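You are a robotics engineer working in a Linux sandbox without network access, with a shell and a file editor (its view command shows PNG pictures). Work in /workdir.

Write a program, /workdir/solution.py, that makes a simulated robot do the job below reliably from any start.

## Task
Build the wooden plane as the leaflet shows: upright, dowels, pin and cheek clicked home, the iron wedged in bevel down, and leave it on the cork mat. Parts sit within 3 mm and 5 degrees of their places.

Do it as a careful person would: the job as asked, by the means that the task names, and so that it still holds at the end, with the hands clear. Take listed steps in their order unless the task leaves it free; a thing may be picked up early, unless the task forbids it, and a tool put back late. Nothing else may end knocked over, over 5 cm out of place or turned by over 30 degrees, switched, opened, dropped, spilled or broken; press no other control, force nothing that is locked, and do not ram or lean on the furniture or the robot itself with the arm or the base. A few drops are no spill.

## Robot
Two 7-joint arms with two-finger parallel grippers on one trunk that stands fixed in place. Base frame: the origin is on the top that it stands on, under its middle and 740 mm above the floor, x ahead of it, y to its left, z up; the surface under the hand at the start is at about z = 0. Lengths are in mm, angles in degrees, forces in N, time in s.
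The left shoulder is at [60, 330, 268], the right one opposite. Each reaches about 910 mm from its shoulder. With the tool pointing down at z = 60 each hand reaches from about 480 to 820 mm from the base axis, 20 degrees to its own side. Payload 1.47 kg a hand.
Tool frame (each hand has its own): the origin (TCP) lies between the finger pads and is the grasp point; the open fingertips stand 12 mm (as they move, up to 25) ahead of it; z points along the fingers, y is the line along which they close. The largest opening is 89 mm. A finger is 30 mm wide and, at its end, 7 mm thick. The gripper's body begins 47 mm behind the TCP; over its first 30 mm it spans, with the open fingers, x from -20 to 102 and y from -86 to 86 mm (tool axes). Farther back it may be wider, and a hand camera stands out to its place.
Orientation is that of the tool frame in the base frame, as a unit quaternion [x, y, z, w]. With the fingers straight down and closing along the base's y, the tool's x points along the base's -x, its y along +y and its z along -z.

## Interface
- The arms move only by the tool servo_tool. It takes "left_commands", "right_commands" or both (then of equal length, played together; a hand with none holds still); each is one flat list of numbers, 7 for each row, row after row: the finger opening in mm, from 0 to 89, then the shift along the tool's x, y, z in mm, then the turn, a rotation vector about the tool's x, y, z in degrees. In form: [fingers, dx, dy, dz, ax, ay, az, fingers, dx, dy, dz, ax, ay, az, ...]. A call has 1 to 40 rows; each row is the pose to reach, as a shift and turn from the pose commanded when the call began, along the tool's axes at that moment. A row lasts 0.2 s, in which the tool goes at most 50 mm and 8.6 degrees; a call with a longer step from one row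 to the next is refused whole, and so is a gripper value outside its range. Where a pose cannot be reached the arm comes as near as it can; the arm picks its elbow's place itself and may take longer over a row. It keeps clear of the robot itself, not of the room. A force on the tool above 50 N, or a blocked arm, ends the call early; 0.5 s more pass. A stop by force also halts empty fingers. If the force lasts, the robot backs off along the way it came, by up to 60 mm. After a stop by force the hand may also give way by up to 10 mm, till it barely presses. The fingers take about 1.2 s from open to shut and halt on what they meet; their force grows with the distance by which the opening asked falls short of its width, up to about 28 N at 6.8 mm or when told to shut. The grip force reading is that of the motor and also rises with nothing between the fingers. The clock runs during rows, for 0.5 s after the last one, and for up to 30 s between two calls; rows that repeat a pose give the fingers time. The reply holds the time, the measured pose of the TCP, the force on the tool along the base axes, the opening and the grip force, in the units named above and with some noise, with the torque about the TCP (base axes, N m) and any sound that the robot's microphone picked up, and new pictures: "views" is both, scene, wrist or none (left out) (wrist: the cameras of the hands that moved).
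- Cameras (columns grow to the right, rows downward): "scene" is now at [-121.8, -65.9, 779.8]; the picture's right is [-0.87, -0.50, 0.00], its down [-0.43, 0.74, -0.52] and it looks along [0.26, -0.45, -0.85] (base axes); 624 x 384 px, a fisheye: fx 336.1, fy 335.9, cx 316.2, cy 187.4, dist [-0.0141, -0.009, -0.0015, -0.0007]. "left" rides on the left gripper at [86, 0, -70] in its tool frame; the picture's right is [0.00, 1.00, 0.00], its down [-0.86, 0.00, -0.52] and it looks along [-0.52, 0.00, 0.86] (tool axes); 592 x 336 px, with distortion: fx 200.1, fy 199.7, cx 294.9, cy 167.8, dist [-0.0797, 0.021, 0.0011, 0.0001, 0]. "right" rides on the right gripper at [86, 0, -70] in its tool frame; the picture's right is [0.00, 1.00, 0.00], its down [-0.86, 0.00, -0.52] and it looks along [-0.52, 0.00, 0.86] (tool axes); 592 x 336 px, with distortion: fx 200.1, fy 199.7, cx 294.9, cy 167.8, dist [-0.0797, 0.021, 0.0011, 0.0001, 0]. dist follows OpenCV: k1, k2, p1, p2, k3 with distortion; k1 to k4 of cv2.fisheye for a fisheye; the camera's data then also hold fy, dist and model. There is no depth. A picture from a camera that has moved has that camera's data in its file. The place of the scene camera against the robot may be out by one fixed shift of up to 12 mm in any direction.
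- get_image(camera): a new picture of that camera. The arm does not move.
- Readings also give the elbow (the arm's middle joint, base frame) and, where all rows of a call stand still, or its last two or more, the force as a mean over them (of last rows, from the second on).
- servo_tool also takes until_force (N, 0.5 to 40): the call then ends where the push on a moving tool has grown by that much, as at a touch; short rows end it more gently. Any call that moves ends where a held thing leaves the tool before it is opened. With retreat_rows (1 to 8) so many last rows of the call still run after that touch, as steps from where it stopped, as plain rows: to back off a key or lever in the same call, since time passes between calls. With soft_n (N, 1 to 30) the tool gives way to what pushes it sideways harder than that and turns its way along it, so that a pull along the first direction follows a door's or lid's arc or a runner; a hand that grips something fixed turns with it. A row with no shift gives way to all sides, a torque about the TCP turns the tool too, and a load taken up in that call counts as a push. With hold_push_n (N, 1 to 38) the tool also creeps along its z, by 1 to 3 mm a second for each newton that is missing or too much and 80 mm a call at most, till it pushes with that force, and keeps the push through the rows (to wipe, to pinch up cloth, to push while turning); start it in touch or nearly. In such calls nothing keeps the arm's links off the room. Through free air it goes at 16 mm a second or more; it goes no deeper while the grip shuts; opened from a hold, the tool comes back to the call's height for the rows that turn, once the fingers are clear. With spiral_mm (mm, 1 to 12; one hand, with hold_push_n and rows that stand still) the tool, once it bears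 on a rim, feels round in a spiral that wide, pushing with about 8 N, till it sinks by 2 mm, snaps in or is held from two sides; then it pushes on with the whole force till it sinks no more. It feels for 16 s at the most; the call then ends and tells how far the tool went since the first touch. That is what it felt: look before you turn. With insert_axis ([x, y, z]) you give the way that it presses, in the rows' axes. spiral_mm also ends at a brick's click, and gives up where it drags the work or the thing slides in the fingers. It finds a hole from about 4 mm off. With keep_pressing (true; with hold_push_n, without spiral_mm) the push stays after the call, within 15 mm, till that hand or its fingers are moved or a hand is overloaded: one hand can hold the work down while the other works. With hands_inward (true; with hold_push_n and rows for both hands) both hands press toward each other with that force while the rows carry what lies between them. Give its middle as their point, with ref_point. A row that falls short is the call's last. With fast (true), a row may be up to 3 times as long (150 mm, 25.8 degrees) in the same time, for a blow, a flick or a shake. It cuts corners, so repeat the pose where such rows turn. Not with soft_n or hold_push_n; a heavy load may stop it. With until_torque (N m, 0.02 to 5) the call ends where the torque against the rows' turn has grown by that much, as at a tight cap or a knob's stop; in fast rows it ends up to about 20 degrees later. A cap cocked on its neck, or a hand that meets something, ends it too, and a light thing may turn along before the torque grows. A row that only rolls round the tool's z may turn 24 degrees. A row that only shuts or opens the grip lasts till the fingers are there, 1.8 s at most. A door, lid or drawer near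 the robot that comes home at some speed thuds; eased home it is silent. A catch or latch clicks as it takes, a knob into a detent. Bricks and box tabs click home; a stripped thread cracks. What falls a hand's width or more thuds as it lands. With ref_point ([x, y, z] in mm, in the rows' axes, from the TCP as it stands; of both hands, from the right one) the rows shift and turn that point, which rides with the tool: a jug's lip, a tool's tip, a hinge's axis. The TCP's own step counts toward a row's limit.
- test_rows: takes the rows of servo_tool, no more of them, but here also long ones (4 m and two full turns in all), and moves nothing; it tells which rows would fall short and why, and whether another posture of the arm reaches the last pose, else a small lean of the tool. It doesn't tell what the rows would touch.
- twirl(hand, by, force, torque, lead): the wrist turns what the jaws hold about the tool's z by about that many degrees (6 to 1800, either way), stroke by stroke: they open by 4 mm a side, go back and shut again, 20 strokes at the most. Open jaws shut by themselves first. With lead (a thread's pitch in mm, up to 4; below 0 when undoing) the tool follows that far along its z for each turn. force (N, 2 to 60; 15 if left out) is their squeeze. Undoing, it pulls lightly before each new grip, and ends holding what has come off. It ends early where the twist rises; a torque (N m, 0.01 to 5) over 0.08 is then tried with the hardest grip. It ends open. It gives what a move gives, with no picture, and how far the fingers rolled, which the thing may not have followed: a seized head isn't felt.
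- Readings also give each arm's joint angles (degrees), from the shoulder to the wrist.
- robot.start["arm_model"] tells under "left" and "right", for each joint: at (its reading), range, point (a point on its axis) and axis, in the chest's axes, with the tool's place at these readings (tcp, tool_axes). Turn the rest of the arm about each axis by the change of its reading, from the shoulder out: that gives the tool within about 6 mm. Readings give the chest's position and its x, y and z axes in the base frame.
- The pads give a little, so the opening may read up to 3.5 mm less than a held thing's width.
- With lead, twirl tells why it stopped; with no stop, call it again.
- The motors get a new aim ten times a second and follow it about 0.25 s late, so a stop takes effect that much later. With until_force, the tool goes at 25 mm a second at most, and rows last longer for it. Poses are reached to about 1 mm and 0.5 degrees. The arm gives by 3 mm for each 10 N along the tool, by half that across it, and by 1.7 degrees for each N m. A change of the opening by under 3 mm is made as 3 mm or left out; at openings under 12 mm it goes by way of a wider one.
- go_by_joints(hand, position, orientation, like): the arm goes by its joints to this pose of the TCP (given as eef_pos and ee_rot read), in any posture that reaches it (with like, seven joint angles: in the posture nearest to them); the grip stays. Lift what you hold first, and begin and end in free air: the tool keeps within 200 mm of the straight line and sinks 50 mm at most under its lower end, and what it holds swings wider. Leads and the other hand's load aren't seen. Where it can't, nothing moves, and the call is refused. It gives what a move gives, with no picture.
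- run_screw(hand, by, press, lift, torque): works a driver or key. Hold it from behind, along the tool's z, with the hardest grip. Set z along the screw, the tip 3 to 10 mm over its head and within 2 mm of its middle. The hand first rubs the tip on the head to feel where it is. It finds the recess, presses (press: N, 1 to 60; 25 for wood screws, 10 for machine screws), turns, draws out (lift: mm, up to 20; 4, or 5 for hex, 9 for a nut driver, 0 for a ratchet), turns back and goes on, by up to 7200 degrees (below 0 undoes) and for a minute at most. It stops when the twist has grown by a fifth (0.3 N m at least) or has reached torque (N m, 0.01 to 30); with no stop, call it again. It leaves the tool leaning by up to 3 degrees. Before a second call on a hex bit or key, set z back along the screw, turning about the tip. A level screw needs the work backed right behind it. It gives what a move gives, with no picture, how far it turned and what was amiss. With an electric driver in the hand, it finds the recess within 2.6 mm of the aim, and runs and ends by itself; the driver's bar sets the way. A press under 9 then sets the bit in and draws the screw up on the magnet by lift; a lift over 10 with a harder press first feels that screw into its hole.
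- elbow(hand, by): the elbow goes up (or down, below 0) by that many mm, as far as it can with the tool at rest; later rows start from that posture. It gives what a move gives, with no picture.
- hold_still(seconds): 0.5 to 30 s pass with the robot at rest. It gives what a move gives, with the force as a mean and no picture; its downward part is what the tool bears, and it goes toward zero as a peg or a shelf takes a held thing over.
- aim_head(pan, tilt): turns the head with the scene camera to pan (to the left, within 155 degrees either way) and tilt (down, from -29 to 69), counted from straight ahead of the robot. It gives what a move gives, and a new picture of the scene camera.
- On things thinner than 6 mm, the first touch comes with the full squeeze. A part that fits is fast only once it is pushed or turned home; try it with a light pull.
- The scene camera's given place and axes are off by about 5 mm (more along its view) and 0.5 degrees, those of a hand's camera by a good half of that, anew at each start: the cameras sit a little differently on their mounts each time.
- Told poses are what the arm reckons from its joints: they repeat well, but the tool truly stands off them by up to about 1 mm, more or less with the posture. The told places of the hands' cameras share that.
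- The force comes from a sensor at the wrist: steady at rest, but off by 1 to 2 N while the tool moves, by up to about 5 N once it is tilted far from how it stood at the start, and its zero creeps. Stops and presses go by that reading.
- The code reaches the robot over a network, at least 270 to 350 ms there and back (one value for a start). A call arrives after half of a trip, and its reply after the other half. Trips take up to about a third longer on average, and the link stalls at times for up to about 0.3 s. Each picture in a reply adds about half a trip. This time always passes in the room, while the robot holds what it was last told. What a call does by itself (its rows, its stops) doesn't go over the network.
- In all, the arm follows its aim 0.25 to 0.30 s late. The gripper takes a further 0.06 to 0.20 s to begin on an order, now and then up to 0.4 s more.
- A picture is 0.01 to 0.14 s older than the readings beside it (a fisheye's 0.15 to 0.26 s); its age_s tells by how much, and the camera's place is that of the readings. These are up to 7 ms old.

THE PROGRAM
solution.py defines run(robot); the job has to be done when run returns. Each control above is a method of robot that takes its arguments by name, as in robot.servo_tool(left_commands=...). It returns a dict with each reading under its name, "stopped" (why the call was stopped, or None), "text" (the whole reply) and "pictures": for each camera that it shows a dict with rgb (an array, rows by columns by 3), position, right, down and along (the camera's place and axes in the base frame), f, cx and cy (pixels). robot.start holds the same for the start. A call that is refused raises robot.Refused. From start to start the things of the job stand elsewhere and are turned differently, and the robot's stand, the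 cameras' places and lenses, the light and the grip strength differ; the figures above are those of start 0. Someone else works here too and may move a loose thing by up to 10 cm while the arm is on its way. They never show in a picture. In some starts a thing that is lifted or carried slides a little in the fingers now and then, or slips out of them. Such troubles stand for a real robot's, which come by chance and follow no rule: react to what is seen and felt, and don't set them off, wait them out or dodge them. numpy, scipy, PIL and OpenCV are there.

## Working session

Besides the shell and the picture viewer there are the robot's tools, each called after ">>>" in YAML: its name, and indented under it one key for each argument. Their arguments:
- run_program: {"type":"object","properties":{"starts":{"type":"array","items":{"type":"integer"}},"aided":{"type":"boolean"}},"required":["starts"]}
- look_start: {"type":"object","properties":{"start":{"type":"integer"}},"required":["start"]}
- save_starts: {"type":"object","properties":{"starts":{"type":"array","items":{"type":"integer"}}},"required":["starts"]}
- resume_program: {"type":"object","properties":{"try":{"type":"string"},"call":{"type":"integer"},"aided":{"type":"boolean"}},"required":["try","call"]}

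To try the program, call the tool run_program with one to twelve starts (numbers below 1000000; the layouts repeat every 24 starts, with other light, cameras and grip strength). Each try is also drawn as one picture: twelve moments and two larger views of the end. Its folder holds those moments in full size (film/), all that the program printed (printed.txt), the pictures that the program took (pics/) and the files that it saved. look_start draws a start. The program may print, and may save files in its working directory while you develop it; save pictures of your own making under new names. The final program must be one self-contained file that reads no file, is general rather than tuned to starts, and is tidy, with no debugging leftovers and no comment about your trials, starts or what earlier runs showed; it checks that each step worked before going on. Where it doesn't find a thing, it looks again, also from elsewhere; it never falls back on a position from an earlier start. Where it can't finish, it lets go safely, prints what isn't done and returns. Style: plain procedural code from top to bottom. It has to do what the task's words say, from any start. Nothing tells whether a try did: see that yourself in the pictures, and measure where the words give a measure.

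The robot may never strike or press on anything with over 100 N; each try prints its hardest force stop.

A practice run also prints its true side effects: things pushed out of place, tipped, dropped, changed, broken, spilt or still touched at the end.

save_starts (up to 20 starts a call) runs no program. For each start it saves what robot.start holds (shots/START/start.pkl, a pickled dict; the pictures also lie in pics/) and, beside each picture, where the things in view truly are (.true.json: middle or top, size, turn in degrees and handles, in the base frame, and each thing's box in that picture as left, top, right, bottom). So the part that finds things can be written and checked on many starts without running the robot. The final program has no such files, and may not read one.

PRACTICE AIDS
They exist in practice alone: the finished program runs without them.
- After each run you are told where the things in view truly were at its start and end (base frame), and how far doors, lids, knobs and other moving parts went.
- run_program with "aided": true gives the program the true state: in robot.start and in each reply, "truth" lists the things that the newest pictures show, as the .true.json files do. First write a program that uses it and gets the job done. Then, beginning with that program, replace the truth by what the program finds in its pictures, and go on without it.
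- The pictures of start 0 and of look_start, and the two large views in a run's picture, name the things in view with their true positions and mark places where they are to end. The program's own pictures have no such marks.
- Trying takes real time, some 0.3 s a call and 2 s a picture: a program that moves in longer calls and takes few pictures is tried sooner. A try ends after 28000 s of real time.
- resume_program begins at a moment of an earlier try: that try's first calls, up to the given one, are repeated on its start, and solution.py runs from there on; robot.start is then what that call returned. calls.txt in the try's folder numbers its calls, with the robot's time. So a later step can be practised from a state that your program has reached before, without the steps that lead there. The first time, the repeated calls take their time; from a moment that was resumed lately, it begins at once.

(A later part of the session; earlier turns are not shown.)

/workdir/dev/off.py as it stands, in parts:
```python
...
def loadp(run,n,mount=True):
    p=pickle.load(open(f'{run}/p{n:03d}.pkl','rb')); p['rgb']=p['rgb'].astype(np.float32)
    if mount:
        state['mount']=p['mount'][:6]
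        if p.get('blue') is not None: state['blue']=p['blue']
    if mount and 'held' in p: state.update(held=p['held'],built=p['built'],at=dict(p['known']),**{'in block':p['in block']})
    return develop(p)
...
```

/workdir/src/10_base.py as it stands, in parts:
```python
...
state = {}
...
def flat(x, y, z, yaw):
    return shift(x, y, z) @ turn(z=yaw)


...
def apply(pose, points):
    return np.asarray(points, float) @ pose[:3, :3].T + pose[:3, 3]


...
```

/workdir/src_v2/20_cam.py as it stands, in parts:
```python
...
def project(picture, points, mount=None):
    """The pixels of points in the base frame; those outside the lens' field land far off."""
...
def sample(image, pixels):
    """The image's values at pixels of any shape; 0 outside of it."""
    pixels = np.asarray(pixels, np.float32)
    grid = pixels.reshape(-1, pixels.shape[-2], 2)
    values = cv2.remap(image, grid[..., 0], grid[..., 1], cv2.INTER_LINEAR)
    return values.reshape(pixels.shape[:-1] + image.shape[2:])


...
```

>>> run_program:
  starts: [0,3,7,13,14,20]
  aided: true

```text
start 0: the program ran to its end; ended at 527 s after 249 calls; force stops 0; side effects: none; picture: runs/038_start0/film.png
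truly, at the start (base frame, mm): cork mat top [165.0, -330.0, 4.0], turned -90.0 degrees; cherry plane cheek middle [193.0, -329.0, 9.0], turned -100.0 degrees; heel block middle [172.0, -112.0, 20.0], turned -115.0 degrees; toe block middle [80.0, -119.0, 20.0], turned -89.0 degrees; thick plane iron middle [243.0, -558.0, 18.0], turned -104.0 degrees; plane wedge middle [175.0, -542.0, 21.0], turned -104.0 degrees; plane dowel middle [280.0, -42.0, 36.0], turned -89.0 degrees; plane dowel middle [280.0, -76.0, 36.0], turned -89.0 degrees; plane dowel middle [281.0, -144.0, 36.0], turned -89.0 degrees; plane dowel middle [281.0, -178.0, 36.0], turned -89.0 degrees; brass cross pin middle [280.0, -110.0, 36.0], turned -89.0 degrees; walnut plane cheek middle [22.0, -527.0, 5.0], turned -72.0 degrees; dowel block middle [280.0, -110.0, 12.0], turned -89.0 degrees; ribbed rest middle [209.0, -550.0, 8.0], turned -104.0 degrees; raised panel middle [225.0, 108.0, 9.0], turned -90.0 degrees; wooden plane leaflet middle [440.0, -332.0, 133.0], turned -97.0 degrees
truly, at the end (base frame, mm): cork mat top [165.0, -330.0, 4.0], turned -90.0 degrees; cherry plane cheek middle [265.0, -335.0, 9.0], turned -90.0 degrees; heel block middle [223.0, -258.0, 56.0], turned -75.0 degrees; toe block middle [265.0, -211.0, 30.0], turned -91.0 degrees; thick plane iron middle [242.0, -556.0, 18.0], turned -114.0 degrees; plane wedge middle [181.0, -548.0, 21.0], turned -116.0 degrees; plane dowel middle [263.0, -263.0, 35.0], turned -90.0 degrees; plane dowel middle [255.0, -309.0, 35.0], turned -90.0 degrees; plane dowel middle [253.0, -389.0, 35.0], turned -91.0 degrees; plane dowel middle [269.0, -411.0, 35.0], turned -90.0 degrees; brass cross pin middle [274.0, -341.0, 35.0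], turned -90.0 degrees; walnut plane cheek middle [225.0, -434.0, 19.0], turned -68.0 degrees; ribbed rest middle [209.0, -550.0, 8.0], turned -104.0 degrees; panelled door leaflet middle [479.0, 420.0, 133.0], turned -90.0 degrees; raised panel middle [225.0, 200.0, 9.0], turned -90.0 degrees; raised panel middle [225.0, 108.0, 9.0], turned -90.0 degrees

start 3: the program ran to its end; ended at 553 s after 257 calls; force stops 0; side effects: none; picture: runs/038_start3/film.png
truly, at the start (base frame, mm): cork mat top [165.0, -330.0, 4.0], turned -90.0 degrees; cherry plane cheek middle [184.0, -338.0, 9.0], turned -82.0 degrees; heel block middle [149.0, -89.0, 20.0], turned -97.0 degrees; toe block middle [37.0, -136.0, 20.0], turned -85.0 degrees; thick plane iron middle [263.0, -568.0, 18.0], turned -116.0 degrees; plane wedge middle [200.0, -537.0, 21.0], turned -116.0 degrees; plane dowel middle [330.0, -11.0, 36.0], turned -104.0 degrees; plane dowel middle [322.0, -44.0, 36.0], turned -104.0 degrees; plane dowel middle [305.0, -110.0, 36.0], turned -104.0 degrees; plane dowel middle [297.0, -143.0, 36.0], turned -104.0 degrees; brass cross pin middle [313.0, -77.0, 36.0], turned -104.0 degrees; walnut plane cheek middle [62.0, -617.0, 5.0], turned -71.0 degrees; dowel block middle [313.0, -77.0, 12.0], turned -104.0 degrees; ribbed rest middle [232.0, -552.0, 8.0], turned -116.0 degrees; raised panel middle [225.0, 108.0, 9.0], turned -90.0 degrees; raised panel middle [225.0, 200.0, 9.0], turned -90.0 degrees
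truly, at the end (base frame, mm): cork mat top [165.0, -330.0, 4.0], turned -90.0 degrees; cherry plane cheek middle [264.0, -332.0, 9.0], turned -90.0 degrees; heel block middle [226.0, -161.0, 20.0], turned -118.0 degrees; toe block middle [117.0, -120.0, 20.0], turned -154.0 degrees; thick plane iron middle [288.0, -520.0, 14.0], turned -120.0 degrees; plane wedge middle [245.0, -502.0, 17.0], turned -118.0 degrees; plane dowel middle [262.0, -260.0, 35.0], turned -90.0 degrees; plane dowel middle [254.0, -306.0, 35.0], turned -90.0 degrees; plane dowel middle [268.0, -408.0, 35.0], turned -90.0 degrees; walnut plane cheek middle [130.0, -597.0, 5.0], turned -75.0 degrees; ribbed rest middle [232.0, -553.0, 8.0], turned -117.0 degrees; panelled door leaflet middle [479.0, 420.0, 133.0], turned -90.0 degrees; raised panel middle [225.0, 200.0, 9.0], turned -90.0 degrees; raised panel middle [225.0, 108.0, 9.0], turned -90.0 degrees

start 7: the program crashed; ended at 73 s after 30 calls; force stops 0; side effects: none; picture: runs/038_start7/film.png
truly, at the start (base frame, mm): cork mat top [165.0, -330.0, 4.0], turned -90.0 degrees; cherry plane cheek middle [224.0, -335.0, 9.0], turned -79.0 degrees; heel block middle [175.0, -120.0, 20.0], turned -105.0 degrees; toe block middle [63.0, -88.0, 20.0], turned -94.0 degrees; thick plane iron middle [277.0, -597.0, 18.0], turned -109.0 degrees; plane wedge middle [211.0, -575.0, 21.0], turned -109.0 degrees; plane dowel middle [271.0, -43.0, 36.0], turned -92.0 degrees; plane dowel middle [270.0, -77.0, 36.0], turned -92.0 degrees; plane dowel middle [268.0, -145.0, 36.0], turned -92.0 degrees; plane dowel middle [267.0, -179.0, 36.0], turned -92.0 degrees; brass cross pin middle [269.0, -111.0, 36.0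], turned -92.0 degrees; walnut plane cheek middle [54.0, -595.0, 5.0], turned -99.0 degrees; dowel block middle [269.0, -111.0, 12.0], turned -92.0 degrees; wooden plane leaflet middle [451.0, -280.0, 133.0], turned -83.0 degrees; ribbed rest middle [244.0, -586.0, 8.0], turned -109.0 degrees; raised panel middle [225.0, 108.0, 9.0], turned -90.0 degrees
truly, at the end (base frame, mm): cork mat top [165.0, -330.0, 4.0], turned -90.0 degrees; cherry plane cheek middle [167.0, -331.0, 9.0], turned -96.0 degrees; heel block middle [175.0, -120.0, 20.0], turned -105.0 degrees; toe block middle [63.0, -88.0, 20.0], turned -94.0 degrees; thick plane iron middle [277.0, -597.0, 18.0], turned -109.0 degrees; plane wedge middle [211.0, -575.0, 21.0], turned -109.0 degrees; plane dowel middle [271.0, -43.0, 36.0], turned -92.0 degrees; plane dowel middle [270.0, -77.0, 36.0], turned -92.0 degrees; plane dowel middle [268.0, -145.0, 36.0], turned -92.0 degrees; plane dowel middle [267.0, -179.0, 36.0], turned -92.0 degrees; brass cross pin middle [269.0, -111.0, 36.0], turned -92.0 degrees; walnut plane cheek middle [54.0, -595.0, 5.0], turned -99.0 degrees; ribbed rest middle [244.0, -586.0, 8.0], turned -109.0 degrees; wooden plane leaflet middle [451.0, -280.0, 133.0], turned -83.0 degrees; dowel block middle [269.0, -111.0, 12.0], turned -92.0 degrees; panelled door leaflet middle [479.0, 420.0, 133.0], turned -90.0 degrees
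Traceback (most recent call last):
  File "solution.py", line 1204, in run
    for k in range(7): STEPS[k][1](*STEPS[k][2:])
                       ~~~~~~~~~~~^^^^^^^^^^^^^^^
  File "solution.py", line 933, in lay_cherry
    bring("cherry", edge_grips(places, 1.5), 52, site, wood_solid("cherry")[1])
    ~~~~~^^^^^^^^^^^^^^^^^^^^^^^^^^^^^^^^^^^^^^^^^^^^^^^^^^^^^^^^^^^^^^^^^^^^^^
  File "solution.py", line 919, in bring
    grip = grasp(pose, grip, width, corners)
  File "solution.py", line 849, in grasp
    raise Setback("the fingers did not close on the part")
<run_path>.Setback: the fingers did not close on the part

start 13: the program ran to its end; ended at 535 s after 247 calls; force stops 0; side effects: none; picture: runs/038_start13/film.png
truly, at the start (base frame, mm): cork mat top [165.0, -330.0, 4.0], turned -90.0 degrees; cherry plane cheek middle [201.0, -338.0, 9.0], turned -90.0 degrees; heel block middle [191.0, -128.0, 20.0], turned -91.0 degrees; toe block middle [88.0, -105.0, 20.0], turned -75.0 degrees; thick plane iron middle [277.0, -573.0, 18.0], turned -111.0 degrees; plane wedge middle [212.0, -548.0, 21.0], turned -111.0 degrees; plane dowel middle [266.0, -57.0, 36.0], turned -84.0 degrees; plane dowel middle [273.0, -125.0, 36.0], turned -84.0 degrees; plane dowel middle [276.0, -158.0, 36.0], turned -84.0 degrees; brass cross pin middle [270.0, -91.0, 36.0], turned -84.0 degrees; walnut plane cheek middle [4.0, -565.0, 5.0], turned -102.0 degrees; wooden plane leaflet middle [475.0, -253.0, 133.0], turned -90.0 degrees; dowel block middle [270.0, -91.0, 12.0], turned -84.0 degrees; ribbed rest middle [245.0, -561.0, 8.0], turned -111.0 degrees; raised panel middle [225.0, 108.0, 9.0], turned -90.0 degrees
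truly, at the end (base frame, mm): cork mat top [165.0, -330.0, 4.0], turned -90.0 degrees; cherry plane cheek middle [262.0, -335.0, 9.0], turned -90.0 degrees; heel block middle [172.0, -231.0, 30.0], turned -148.0 degrees; toe block middle [356.0, -239.0, 28.0], turned -69.0 degrees; thick plane iron middle [276.0, -570.0, 18.0], turned -115.0 degrees; plane wedge middle [206.0, -531.0, 28.0], turned -98.0 degrees; plane dowel middle [265.0, -411.0, 35.0], turned -91.0 degrees; walnut plane cheek middle [211.0, -421.0, 27.0], turned -93.0 degrees; ribbed rest middle [245.0, -561.0, 8.0], turned -111.0 degrees; panelled door leaflet middle [479.0, 420.0, 133.0], turned -90.0 degrees; raised panel middle [225.0, 200.0, 9.0], turned -90.0 degrees; raised panel middle [225.0, 108.0, 9.0], turned -90.0 degrees

start 14: the program ran to its end; ended at 568 s after 255 calls; force stops 0; side effects: none; picture: runs/038_start14/film.png
truly, at the start (base frame, mm): cork mat top [165.0, -330.0, 4.0], turned -90.0 degrees; cherry plane cheek middle [187.0, -329.0, 9.0], turned -98.0 degrees; heel block middle [166.0, -74.0, 20.0], turned -69.0 degrees; toe block middle [31.0, -143.0, 20.0], turned -113.0 degrees; thick plane iron middle [219.0, -569.0, 18.0], turned -86.0 degrees; plane wedge middle [149.0, -574.0, 21.0], turned -86.0 degrees; plane dowel middle [253.0, -39.0, 36.0], turned -73.0 degrees; plane dowel middle [263.0, -71.0, 36.0], turned -73.0 degrees; plane dowel middle [283.0, -136.0, 36.0], turned -73.0 degrees; plane dowel middle [293.0, -169.0, 36.0], turned -73.0 degrees; brass cross pin middle [273.0, -104.0, 36.0], turned -73.0 degrees; walnut plane cheek middle [38.0, -569.0, 5.0], turned -100.0 degrees; wooden plane leaflet middle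 [448.0, -228.0, 133.0], turned -88.0 degrees; dowel block middle [273.0, -104.0, 12.0], turned -73.0 degrees; ribbed rest middle [184.0, -571.0, 8.0], turned -86.0 degrees; raised panel middle [225.0, 108.0, 9.0], turned -90.0 degrees
truly, at the end (base frame, mm): cork mat top [165.0, -330.0, 4.0], turned -90.0 degrees; cherry plane cheek middle [262.0, -331.0, 9.0], turned -90.0 degrees; heel block middle [262.0, -294.0, 33.0], turned -90.0 degrees; toe block middle [44.0, -176.0, 20.0], turned -49.0 degrees; thick plane iron middle [218.0, -564.0, 18.0], turned -88.0 degrees; plane wedge middle [154.0, -592.0, 21.0], turned -90.0 degrees; plane dowel middle [259.0, -259.0, 35.0], turned -90.0 degrees; plane dowel middle [252.0, -306.0, 35.0], turned -90.0 degrees; plane dowel middle [250.0, -386.0, 35.0], turned -90.0 degrees; plane dowel middle [266.0, -407.0, 35.0], turned 90.0 degrees; brass cross pin middle [270.0, -338.0, 35.0], turned -90.0 degrees; walnut plane cheek middle [224.0, -394.0, 29.0], turned -83.0 degrees; ribbed rest middle [184.0, -571.0, 8.0], turned -86.0 degrees; panelled door leaflet middle [479.0, 420.0, 133.0], turned -90.0 degrees; raised panel middle [225.0, 200.0, 9.0], turned -90.0 degrees; raised panel middle [225.0, 108.0, 9.0], turned -90.0 degrees

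start 20: the program ran to its end; ended at 639 s after 295 calls; force stops 0; side effects: none; picture: runs/038_start20/film.png
truly, at the start (base frame, mm): cork mat top [165.0, -330.0, 4.0], turned -90.0 degrees; cherry plane cheek middle [223.0, -337.0, 9.0], turned -90.0 degrees; heel block middle [142.0, -88.0, 20.0], turned -80.0 degrees; toe block middle [46.0, -113.0, 20.0], turned -73.0 degrees; thick plane iron middle [240.0, -545.0, 18.0], turned -69.0 degrees; plane wedge middle [175.0, -570.0, 21.0], turned -69.0 degrees; plane dowel middle [234.0, -93.0, 36.0], turned -81.0 degrees; plane dowel middle [239.0, -126.0, 36.0], turned -81.0 degrees; brass cross pin middle [228.0, -59.0, 36.0], turned -81.0 degrees; walnut plane cheek middle [6.0, -558.0, 5.0], turned -103.0 degrees; dowel block middle [228.0, -59.0, 12.0], turned -81.0 degrees; ribbed rest middle [208.0, -557.0, 8.0], turned -69.0 degrees; raised panel middle [225.0, 108.0, 9.0], turned -90.0 degrees; wooden plane leaflet middle [467.0, -374.0, 133.0], turned -106.0 degrees; raised panel middle [225.0, 200.0, 9.0], turned -90.0 degrees
truly, at the end (base frame, mm): cork mat top [165.0, -330.0, 4.0], turned -90.0 degrees; cherry plane cheek middle [265.0, -334.0, 9.0], turned -90.0 degrees; heel block middle [333.0, -313.0, 20.0], turned -115.0 degrees; toe block middle [93.0, -122.0, 20.0], turned -32.0 degrees; thick plane iron middle [228.0, -546.0, 18.0], turned -96.0 degrees; plane wedge middle [192.0, -484.0, 18.0], turned -13.0 degrees; plane dowel middle [253.0, -388.0, 35.0], turned -78.0 degrees; plane dowel middle [269.0, -410.0, 35.0], turned -90.0 degrees; brass cross pin middle [274.0, -340.0, 35.0], turned -89.0 degrees; walnut plane cheek middle [199.0,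 -484.0, 29.0], turned -96.0 degrees; ribbed rest middle [207.0, -557.0, 8.0], turned -69.0 degrees; panelled door leaflet middle [479.0, 420.0, 133.0], turned -90.0 degrees; raised panel middle [225.0, 200.0, 9.0], turned -90.0 degrees; raised panel middle [225.0, 108.0, 9.0], turned -90.0 degrees
```

```bash
cd /workdir; for d in runs/038_*; do echo $d; grep ">>" $d/log.txt | cut -c1-250 | sed -E "s/\.0([],)])/\1/g"; done
```

```text
runs/038_start0
>> drop iron phase 5/12 at [ 269.7 -485.4  145.5] [([242, -556, 18], -114, 0, [16, 20])]
>> drop wedge phase 7/12 at [ 216.2 -481.4  150.9] [([181, -548, 21], -116, 5, [8, 35])]
>> drop heel phase 16/23 at [ 264.2 -271.3  126.1] [([223, -258, 57], -76, 90, [2, 111])]
>> drop toe phase 19/35 at [ 262.4 -263.   127.9] [([265, -211, 30], -91, 90, [4, 56])]
>> drop walnut phase 13/23 at [ 252.5 -404.5  108. ] [([225, -434, 19], -68, 6, [4, 33])]
runs/038_start13
>> drop iron phase 6/13 at [ 307.8 -498.6  146. ] [([276, -570, 18], -115, 0, [16, 20])]
>> drop wedge phase 6/12 at [ 237.6 -501.2  148.1] [([204, -536, 21], -99, 5, [8, 35])]
>> drop heel phase 14/22 at [ 261.4 -275.4  127.3] [([172, -231, 30], -148, 90, [4, 56])]
>> drop toe phase 22/35 at [ 271.9 -311.5  126.7] [([356, -239, 28], -69, 144, [-13, 68])]
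>> drop walnut phase 18/27 at [ 250.1 -381.   107.1] [([211, -421, 27], -93, 13, [4, 49])]
runs/038_start14
>> drop iron phase 3/12 at [ 215.5 -517.1  115.2] [([218, -564, 18], -88, 0, [16, 20])]
>> drop wedge phase 7/12 at [ 194.9 -512.2  151.8] [([154, -592, 21], -90, 5, [8, 35])]
>> drop heel phase 19/23 at [ 260.7 -273.2  114. ] [([262, -294, 33], -90, 0, [13, 53])]
>> drop toe phase 19/35 at [ 247.5 -252.6  126.9] [([44, -176, 20], -49, 90, [-22, 62])]
>> drop walnut phase 18/26 at [ 259.4 -352.4  105.9] [([224, -394, 29], -83, 60, [4, 54])]
runs/038_start20
>> drop iron phase 7/12 at [ 249.8 -457.6  152.7] [([228, -547, 18], -96, 0, [16, 20])]
>> drop wedge phase 8/12 at [ 245.9 -462.5  155. ] [([198, -492, 20], -14, 16, [-1, 41])]
>> drop heel phase 19/23 at [ 264.7 -272.1  114.6] [([333, -313, 20], -115, 180, [0, 40])]
>> drop toe phase 10/35 at [ 163.  -138.4  123.4] [([93, -122, 20], -32, 0, [0, 40])]
>> drop walnut phase 18/34 at [ 225.  -482.4  105.4] [([199, -484, 29], -96, 7, [20, 38])]
runs/038_start3
>> drop iron phase 9/12 at [ 318.  -410.3  159.9] [([287, -520, 14], -120, 11, [0, 28])]
>> drop wedge phase 8/12 at [ 262.2 -432.   155.6] [([245, -502, 17], -118, 10, [-1, 34])]
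>> drop heel phase 9/23 at [ 238.3 -163.4  126.1] [([226, -161, 20], -118, 0, [0, 40])]
>> drop toe phase 25/59 at [ 138.5 -117.1  203.6] [([117, -120, 20], -154, 0, [0, 40])]
>> drop walnut phase 9/35 at [ 159.1 -566.1  189.3] [([130, -597, 5], -75, 0, [0, 9])]
runs/038_start7
```

```bash
cd /workdir; grep -n -B7 -A2 -E "left the tool|DROPPED|slipped" runs/027_start4/log.txt | sed -E 's/ q [-0-9 ]+/ /' | cut -c1-220 | head -14; echo; awk '/==== STEP 4/,/feed \[1/' runs/029_start6/log.txt | sed -E 's/ q [-0-9 ]+/ /' | cut -c1-200 | tail -17; grep -h "left the tool" runs/029_start[59]/log.txt | cut -c1-220
```

```text
115-   spot block [ 315.58 -112.69    0.  ] -67.97 share 0.99
116-   found block [ 315.58 -112.69    0.  ] -67.97 ERR [0.58 0.31] -1.0
117-88 move<grasp<fit_rod  t185 [302.5, -82.5, 117.6] F [0.2, 0.3, 0.6] w 23.5 
118-89 feel<grasp<fit_rod {'until_force': 8} t190 [302.5, -82.3, 62.9] F [0.0, 0.2, 0.6] w 23.5 
119-90 set_fingers<grasp<fit_rod  t192 [302.5, -82.2, 62.9] F [0.0, 0.3, 0.6] w 8.1 
120-   look 24 grasp<fit_rod
121-92 move<fit_rod<<lambda>  t195 [302.9, -82.3, 134.7] F [0.0, 0.4, 0.5] w 8.1 
122:93 travel<fit_rod<<lambda>  t198 [251.1, -310.0, 136.0] F [0.3, 0.4, 0.7] w 0.0 stopped in row 13 : the held thing left the tool; the commanded pose is now the measured one 
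123-94 take_posture<travel<fit_rod  t200 [250.8, -310.3, 137.0] F [0.2, 0.4, 0.6] w 0.0 
124-95 take_posture<travel<fit_rod  t201 [250.9, -310.2, 137.0] F [0.3, 0.5, 0.7] w 0.0 

92 move<fit_rod  t183 [238.4, -69.8, 135.2] F [0.4, 0.6, -0.1] w 8.1 
   costs [0.]
94 travel<hover_over<locate  t187 [252.4, -305.3, 136.8] F [0.3, 0.2, 0.2] w 8.1 
   look 20 locate<fit_rod
   spot body [ 236.97 -332.1     4.  ] -88.69 share 0.78
   hole misses [-0.3   0.34 -0.16  0.28 -0.29  0.22]
   found body [ 236.69 -331.81    4.  ] -88.69 ERR [-0.32  0.78] 0.3
97 move<fit_rod  t190 [251.4, -305.8, 93.6] F [0.2, 0.4, 0.4] w 8.1 
   look 21 fit_rod<run
   WATCH plane dowel [252.0, -305.0, 66.0] rel [  0.6   0.8 -27.6] yaw -89 tilt 0 z [39.0, 94.0]
99 move<feed<fit_rod  t192 [254.8, -305.4, 79.4] F [-1.3, 0.9, 17.4] w 8.1 
100 move<feed<fit_rod  t194 [252.3, -304.9, 73.5] F [-0.2, 0.7, 17.0] w 7.5 
101 feel<feed<fit_rod {'until_force': 5} t196 [252.8, -304.3, 68.0] F [-0.4, 0.8, 2.3] w 7.5 TOUCH 
   feed [0. 0. 0.] depth 0.1
102 move<feed<fit_rod  t198 [254.2, -304.8, 72.6] F [0.4, 0.2, 0.0] w 7.5 
103 feel<feed<fit_rod {'until_force': 5} t200 [254.5, -304.7, 68.1] F [0.1, -0.2, 2.0] w 7.5 TOUCH 
   feed [1.4 0.  0. ] depth 0.0
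200 move<fit_wood  t384 [43.7, -133.4, 105.1] F [0.1, -0.1, -1.4] w 40.1 q 62 -47 38 169 27 64 148 stopped in row 5 : the held thing left the tool; the commanded pose is now the measured one 
179 move<fit_wood  t362 [172.0, -103.0, 126.0] F [0.1, 0.6, 0.4] w 40.0 q 69 -14 1 148 -8 69 -16 stopped in row 7 : the held thing left the tool; the commanded pose is now the measured one 
```

```bash
cd /workdir; cp -r src src_v3; python - <<'E'
exec(open('/workdir/dev/off.py').read())
print(state['model']['range'])
import glob
# tints of rods and block in the drop pictures
R={}
for run in sorted(glob.glob('runs/037_*')):
    D={'dowel':[],'pin':[],'block':[]}
    for f in sorted(glob.glob(run+'/p0*.pkl'))[19:]:
        p=loadp(run,int(f[-7:-4]))
        if 'views_of' not in p['tag']: continue
        for t in p['truth']:
            k={'plane dowel':'dowel','brass cross pin':'pin','dowel block':'block'}.get(t['name'])
            if not k: continue
            c=np.array(t['centre'])
            if k=='block': pts=apply(flat(*c,t['yaw']),[(x,y,12) for x in(-50,-17,17,50) for y in(-14,14)])
            else: pts=np.array([c,c])
            uv=project(p,pts); ok=sample(p['clear'],uv)>0.9
            D[k]+=list(sample(p['tint'],uv)[ok])
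    print(run[-8:],{k:(np.median(v,0),np.percentile(v,75,axis=0)-np.percentile(v,25,axis=0)) for k,v in D.items()})
E
```

```text
[[-175.0, 175.0], [-116.0, 118.0], [-175.0, 175.0], [-3.0, 181.0], [-175.0, 175.0], [-95.0, 178.0], [-175.0, 175.0]]
7_start0 {'dowel': (array([0.27, 0.36], dtype=float32), array([0.02, 0.04], dtype=float32)), 'pin': (array([0.49, 1.19], dtype=float32), array([0.08, 0.21], dtype=float32)), 'block': (array([0.29, 0.46], dtype=float32), array([0.01, 0.02], dtype=float32))}
_start13 {'dowel': (array([0.27, 0.38], dtype=float32), array([0.05, 0.06], dtype=float32)), 'pin': (array([0.48, 1.15], dtype=float32), array([0.14, 0.33], dtype=float32)), 'block': (array([0.29, 0.43], dtype=float32), array([0.01, 0.03], dtype=float32))}
_start14 {'dowel': (array([0.29, 0.38], dtype=float32), array([0.05, 0.03], dtype=float32)), 'pin': (array([0.52, 1.28], dtype=float32), array([0.05, 0.21], dtype=float32)), 'block': (array([0.3 , 0.47], dtype=float32), array([0.02, 0.02], dtype=float32))}
_start20 {'dowel': (array([0.28, 0.37], dtype=float32), array([0.02, 0.03], dtype=float32)), 'pin': (array([0.51, 1.28], dtype=float32), array([0.07, 0.03], dtype=float32)), 'block': (array([0.29, 0.45], dtype=float32), array([0.01, 0.02], dtype=float32))}
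7_start3 {'dowel': (array([0.28, 0.36], dtype=float32), array([0.03, 0.04], dtype=float32)), 'pin': (array([0.41, 0.96], dtype=float32), array([0.13, 0.35], dtype=float32)), 'block': (array([0.3 , 0.46], dtype=float32), array([0.01, 0.03], dtype=float32))}
7_start7 {'dowel': (array([0.28, 0.35], dtype=float32), array([0.03, 0.07], dtype=float32)), 'pin': (array([0.43, 1.08], dtype=float32), array([0.09, 0.18], dtype=float32)), 'block': (array([0.3 , 0.46], dtype=float32), array([0.01, 0.02], dtype=float32))}
```

```bash
cd /workdir; ls; wc -l src/*; cat src/10_base.py
```

```text
dev
lay.py
pics
runs
shots
solution.py
src
src_old
src_v2
src_v3
start0
  357 src/10_base.py
   95 src/20_cam.py
   93 src/30_holes.py
   99 src/40_outline.py
  177 src/50_find.py
  276 src/60_steps.py
 1097 total
"""Builds the wooden plane with the right arm and its hand camera.

Lengths are in mm, angles in degrees, forces in N; poses are 4 x 4 matrices.
A wooden part's frame has x toward the toe, y up from the sole and z across the plane,
from the cherry cheek toward the walnut one, with z = 0 on the face that the part lies on.
The frames of the iron and the wedge lie in the middle of their undersides, with x toward the thin end.
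The upright body's frame lies in the middle of its sole, with x toward the toe and z up.
"""
import itertools

import cv2
import numpy as np
from scipy.optimize import least_squares
from scipy.spatial import ConvexHull
from scipy.spatial.transform import Rotation

COLUMN = np.array([60.0, -330.0])
SHOULDER = np.array([60.0, -330.0, 268.0])
WRIST = np.array([0.0, 0.0, -247.0])
WALL_Y = -730.0
LEAFLET_HALF, LEAFLET_DEPTH, LEAFLET_HEIGHT = 210.0, 96.5, 265.0
MAT_TOP, REST_TOP = 4.0, 16.0
HOLES = np.array([[76, 30], [54, 14], [-26, 16], [-72, 24], [6.9, 35]], float)
SLOTS = [68, 34, -34, -68, 0]
HEEL_END = [(-67, 52), (-87, 44), (-95, 24), (-95, 0)]
TOE_END = [(95, 0), (95, 30), (89, 45), (73, 52)]
WOOD = {
    "cherry": {"outline": HEEL_END + TOE_END, "thick": 9, "seat": 0, "holes": [0, 1, 2, 3, 4]},
    "heel": {"outline": HEEL_END + [(20, 0), (-32, 52)], "thick": 40, "seat": 9, "holes": [2, 3]},
    "toe": {"outline": TOE_END + [(51, 52), (28, 3), (28, 0)], "thick": 40, "seat": 9, "holes": [0, 1]},
    "walnut": {"outline": HEEL_END + TOE_END, "thick": 9, "seat": 49, "holes": [0, 1, 2, 3, 4]},
}
# ln(red / green) and ln(green / blue), counted from those of the blue table.
TINTS = {"cherry": (0.63, 0.60), "walnut": (0.48, 0.41), "heel": (0.40, 0.49), "toe": (0.40, 0.49),
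         "block": (0.305, 0.465), "dowel": (0.245, 0.36), "pin": (0.40, 0.90), "iron": (0.18, 0.17),
         "leaflet": (0.18, 0.17), "cork": (0.46, 0.66)}

state = {}


class Setback(Exception):
    """What spoilt one try at a step."""


# ---------------------------------------------------------------- geometry

def shift(x, y, z):
    pose = np.eye(4)
    pose[:3, 3] = x, y, z
    return pose


def turn(x=0.0, y=0.0, z=0.0):
    """The turn by this rotation vector."""
    pose = np.eye(4)
    pose[:3, :3] = cv2.Rodrigues(np.radians(np.array([x, y, z], float)))[0]
    return pose


def flat(x, y, z, yaw):
    return shift(x, y, z) @ turn(z=yaw)


def down(yaw=0.0, lean=0.0):
    """Fingers down with the camera looking toward yaw; a positive lean tips them that way."""
    return turn(z=yaw) @ turn(y=180.0 - lean)


def polar(bearing, radius, height, yaw=0.0, lean=0.0):
    """A tool pose counted from the arm's column; at yaw 0 the camera looks toward the column."""
    return flat(*COLUMN, height, bearing) @ shift(radius, 0, 0) @ down(180 + yaw, lean)


def inverse(pose):
    return np.linalg.inv(pose)


def apply(pose, points):
    return np.asarray(points, float) @ pose[:3, :3].T + pose[:3, 3]


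def rotation_vector(pose):
    return Rotation.from_matrix(pose[:3, :3]).as_rotvec(degrees=True)


def yaw_of(pose):
    return float(np.degrees(np.arctan2(pose[1, 0], pose[0, 0])))


def wrap(angle):
    return (angle + 180.0) % 360.0 - 180.0


def apart(first, second):
    """The distance and the angle between two poses."""
    return (float(np.linalg.norm(first[:3, 3] - second[:3, 3])),
            float(np.linalg.norm(rotation_vector(inverse(first) @ second))))


def raised(pose, height):
    return shift(0, 0, height) @ pose


def unit(vector):
    return np.asarray(vector, float) / np.linalg.norm(vector)


def prism(outline, low, high):
    return np.array([(x, y, z) for z in (low, high) for x, y in outline], float)


def rectangle(half_x, half_y):
    return [(-half_x, -half_y), (half_x, -half_y), (half_x, half_y), (-half_x, half_y)]


def ring(radius, count):
    angles = np.linspace(0, 2 * np.pi, count, endpoint=False)
    return radius * np.c_[np.cos(angles), np.sin(angles)]


def tip_ahead(width):
    """How far the fingertips stand ahead of the TCP at this opening."""
    return float(np.sqrt(55.0 ** 2 - (width / 2 - 9.0) ** 2) - 30.5)


# ---------------------------------------------------------------- the arm's model

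def joint_chain(angles):
    """The tool's pose, and a point and the axis of each joint, at these joint angles."""
    model = state["model"]
    carried, points, axes = shift(*state["chest"]), [], []
    for point, axis, reading, angle in zip(model["point"], model["axis"], model["at"], angles):
        point, axis = np.array(point), unit(axis)
        points.append(apply(carried, point))
        axes.append(carried[:3, :3] @ axis)
        carried = carried @ shift(*point) @ turn(*(axis * (angle - reading))) @ shift(*-point)
    tool = shift(*model["tcp"])
    tool[:3, :3] = Rotation.from_matrix(np.array(model["tool_axes"]).T).as_matrix()
    return carried @ tool, np.array(points), np.array(axes)


def solve_joints(pose, swivel):
    """Joint angles for a pose with the third joint at swivel, or None."""
    wrist = apply(pose, WRIST)[:2] - COLUMN
    angles = np.array([np.degrees(np.arctan2(wrist[1], wrist[0])), -20, 0, 145, 0, 55, 0], float)
    tool, _, axes = joint_chain(angles)
    angles[6] = rotation_vector(pose @ inverse(tool)) @ axes[6]
    for _ in range(80):
        angles[2] += np.clip(swivel - angles[2], -6, 6)
        tool, points, axes = joint_chain(angles)
        error = np.r_[pose[:3, 3] - tool[:3, 3], 200 * np.radians(rotation_vector(pose @ inverse(tool)))]
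        if np.linalg.norm(error) < 0.2 and abs(angles[2] - swivel) < 1e-6:
            return np.r_[wrap(angles[:3]), angles[3], wrap(angles[4:])]
        jacobian = np.vstack([np.cross(axes, tool[:3, 3] - points).T, 200 * axes.T])
        jacobian[:, 2] = 0
        step = np.degrees(jacobian.T @ np.linalg.solve(jacobian @ jacobian.T + 25 * np.eye(6), error))
        angles += step * min(1.0, 15 / (np.abs(step).max() + 1e-9))
    return None


def posture_for(poses):
    """The strain of the posture that stays farthest off the joints' ends at these poses, and its first angles."""
    low = np.array([-165, -70, -165, 20, -120, 12, -155])
    high = np.array([165, 70, 165, 174, 120, 150, 155])
    best, least = None, np.inf
    for swivel in (0, 35, -35, 70, -70):
        strain, solutions = 0.04 * abs(swivel), []
        for pose in poses:
            angles = solve_joints(pose, swivel) if strain < least else None
            if angles is None:
                strain = np.inf
                break
            over = np.maximum(low - angles, 0) + np.maximum(angles - high, 0)
            strain += over @ [1, 0.2, 1, 1, 0.2, 0.2, 0.5] + 0.003 * abs(angles[6]) + 5 * max(angles[3] - 180, 0)
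            solutions.append(angles)
        if strain < least:
            best, least = solutions[0], strain
    return least, best


def hand_corners(opening):
    """Points in the tool's frame that span the fingers, the camera and the wrist."""
    finger, knuckle = opening / 2 + 8, opening / 2 + 42
    corners = [(x, y, z) for x in (-18, 18) for y, z in ((finger, tip_ahead(opening)), (knuckle, -47), (knuckle, -77))]
    corners += [(x, 33, z) for x in (-33, 33) for z in (-150, -295)]
    corners += [(102, 25, -47), (105, 25, -100), (47, 0, -295), (-47, 0, -295)]
    return np.array([(x, side * y, z) for x, y, z in corners for side in (-1, 1)])


def room_at(points):
    """How far the nearest of the points stays from the wall, the column and the leaflet."""
    room = np.minimum(points[:, 1] - WALL_Y, np.linalg.norm(points[:, :2] - COLUMN, axis=1) - 45)
    if "leaflet" in state["at"]:
        x, y, z = apply(inverse(state["at"]["leaflet"]), points).T
        room = np.minimum(room, np.max([z * LEAFLET_DEPTH / LEAFLET_HEIGHT - y, np.abs(x) - LEAFLET_HALF,
                                        z - LEAFLET_HEIGHT], axis=0))
    return float(room.min())


def awkwardness(pose, opening):
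    """How near a tool pose brings the arm to its joints' ends, to its own column and to the room."""
    off_column = np.linalg.norm(apply(pose, hand_corners(89))[:, :2] - COLUMN, axis=1).min()
    return (posture_for([pose])[0] + 2 * max(10 - room_at(apply(pose, hand_corners(opening))), 0)
            + 2 * max(72 - off_column, 0))


def grip_costs(grips, places, opening):
    """For each grip, a tool pose in a part's frame, how awkward it is with the part at these places."""
    return np.array([0.3 * rank + sum(awkwardness(place @ grip, opening) for place in places)
                     for rank, grip in enumerate(grips)])


def between(start, end, step=30.0, step_turn=6.0):
    """Evenly spaced poses on the straight way from start to end."""
    distance, angle = apart(start, end)
    count = int(max(1, np.ceil(distance / step), np.ceil(angle / step_turn)))
    change = inverse(start) @ end
    return [start @ shift(*(change[:3, 3] * k / count)) @ turn(*(rotation_vector(change) * k / count))
            for k in range(1, count + 1)]


def curve(start, end, lift, outward, level):
    """Poses on a curve round the arm's column; its middle is lifted, bowed outward and levelled as told."""
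    ends = []
    for pose in (start, end):
        x, y = pose[:2, 3] - COLUMN
        bearing, yaw = np.degrees(np.arctan2(y, x)), np.degrees(np.arctan2(-pose[0, 1], pose[1, 1]))
        tilt = rotation_vector(inverse(down(yaw)) @ pose)
        ends.append(np.array([bearing, np.hypot(x, y), pose[2, 3], wrap(yaw - bearing - 180), *tilt]))
    poses = []
    for along in np.linspace(0, 1, 25):
        bearing, radius, height, yaw, *tilt = ends[0] + (ends[1] - ends[0]) * along
        bow = min(1.0, 1.3 * np.sin(np.pi * along))
        poses.append(polar(bearing, radius + outward * bow, height + lift * bow, yaw)
                     @ turn(*(np.array(tilt) * (1 - level * bow))))
    return poses


def way(start, end):
    """Rows from one hover to another that keep the hand and its load clear, and the arm from folding up."""
    corners = np.vstack([hand_corners(state["opening"])] + ([state["held"]["corners"]] if state["held"] else []))

    def trouble(bows):
        cost = 0.1 * bows[0] + 0.1 * abs(bows[1]) + 5 * bows[2]
        for pose in curve(start, end, *bows):
            points = apply(pose, corners)
            cost += 3 * max(15 - room_at(points), 0) + max(state["clear height"] - points[:, 2].min(), 0)
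            cost += max(230 - np.linalg.norm(apply(pose, WRIST) - SHOULDER), 0)
        return cost

    poses = [start]
    for pose in curve(start, end, *min(itertools.product((0, 40, 90), (0, -30, 30), (0, 1)), key=trouble)):
        distance, angle = apart(poses[-1], pose)
        if distance > 15 or angle > 3:
            poses += between(poses[-1], pose, 40, 8)
    return poses[1:] + between(poses[-1], end)


# ---------------------------------------------------------------- moving

def measured(reply, hand="right"):
    pose = shift(*reply[hand + "_eef_pos"])
    pose[:3, :3] = Rotation.from_quat(reply[hand + "_ee_rot"]).as_matrix()
    return pose


def take_in(reply):
    state["tool"] = state["aim"] = measured(reply)
    state["width"], state["force"] = reply["right_width"], np.array(reply["right_wrist_force"])
    state["heard"] += str(reply.get("heard") or "")
    return reply


def rows_for(poses, start, opening):
    rows = []
    for pose in poses:
        change = inverse(start) @ pose
        rows += [opening, *change[:3, 3], *rotation_vector(change)]
    return [float(value) for value in rows]


def follow(poses, rest=1, **options):
    """Plays the poses as rows, repeats the last one rest times, and tells why it stopped early, if it did."""
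    poses = list(poses) + [poses[-1]] * rest
    while True:
        start, part, poses = state["aim"], poses[:40], poses[40:]
        rows = rows_for(part, start, state["opening"])
        stopped = take_in(state["robot"].servo_tool(right_commands=rows, **options))["stopped"] or ""
        if "row's line" in stopped:
            line = [pose for a, b in zip([start] + part, part) for pose in between(a, b, 0.25)]
            state["aim"] = min(line, key=lambda pose: np.linalg.norm(pose[:3, 3] - state["tool"][:3, 3]))
        elif not stopped:
            state["aim"] = part[-1]
        if state["held"] and ("left the tool" in stopped or state["width"] < state["held"]["width"] - 4):
            state["dropped"], state["held"] = state["tool"] @ inverse(state["held"]["grip"]), None
            log("   DROPPED", state["dropped"][:3, 3])
            raise Setback("the part slipped out of the fingers")
        if stopped or not poses:
            return stopped


def glide(poses):
    """Follows poses through free air and tells whether the last one was reached."""
    for _ in range(2):
        stopped = follow(poses)
        distance, angle = apart(poses[-1], state["tool"])
        if not stopped and distance < 2 and angle < 2:
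            return True
        state["aim"] = state["tool"]
        if stopped or distance > 15:
            break
        poses = between(state["aim"], poses[-1])
    return False


def move(pose, step=30.0):
    if not glide(between(state["aim"], pose, step)):
        raise Setback("the hand was kept from a pose")


def feel(pose, force, step=3.0):
    """Goes straight toward a pose and tells whether the push grew by force on the way."""
    return bool(follow(between(state["aim"], pose, step, step), rest=2, until_force=force))


def set_fingers(opening):
    state["opening"] = opening
    follow([state["aim"]], rest=2)


def reach_of(*poses):
    """Whether the arm reaches the poses "now", only "in another posture", or "not at all"."""
    text = state["robot"].test_rows(right_commands=rows_for(poses, state["aim"], state["opening"]))["text"]
    return "now" if "fall short" not in text else "not at all" if "no clear posture" in text else "in another posture"


def take_posture(pose, *later):
    """Goes by the joints to a pose, in a posture that suits the later poses too; tells whether it got there."""
    like = posture_for([pose, *later])[1]
    if like is not None:
        try:
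            take_in(state["robot"].go_by_joints(
                hand="right", position=[float(v) for v in pose[:3, 3]],
                orientation=[float(v) for v in Rotation.from_matrix(pose[:3, :3]).as_quat()],
                like=[float(v) for v in like]))
        except state["robot"].Refused:
            pass
    return apart(pose, state["tool"])[0] < 60 and glide(between(state["aim"], pose))


def travel(pose, *later):
    """Goes from one hover to another; tells whether it got there with the later poses in reach."""
    if glide(way(state["aim"], pose)):
        reach = reach_of(*later) if later else "now"
        if reach != "in another posture":
            return reach == "now"
    return take_posture(pose, *later) and (not later or reach_of(*later) == "now")
```

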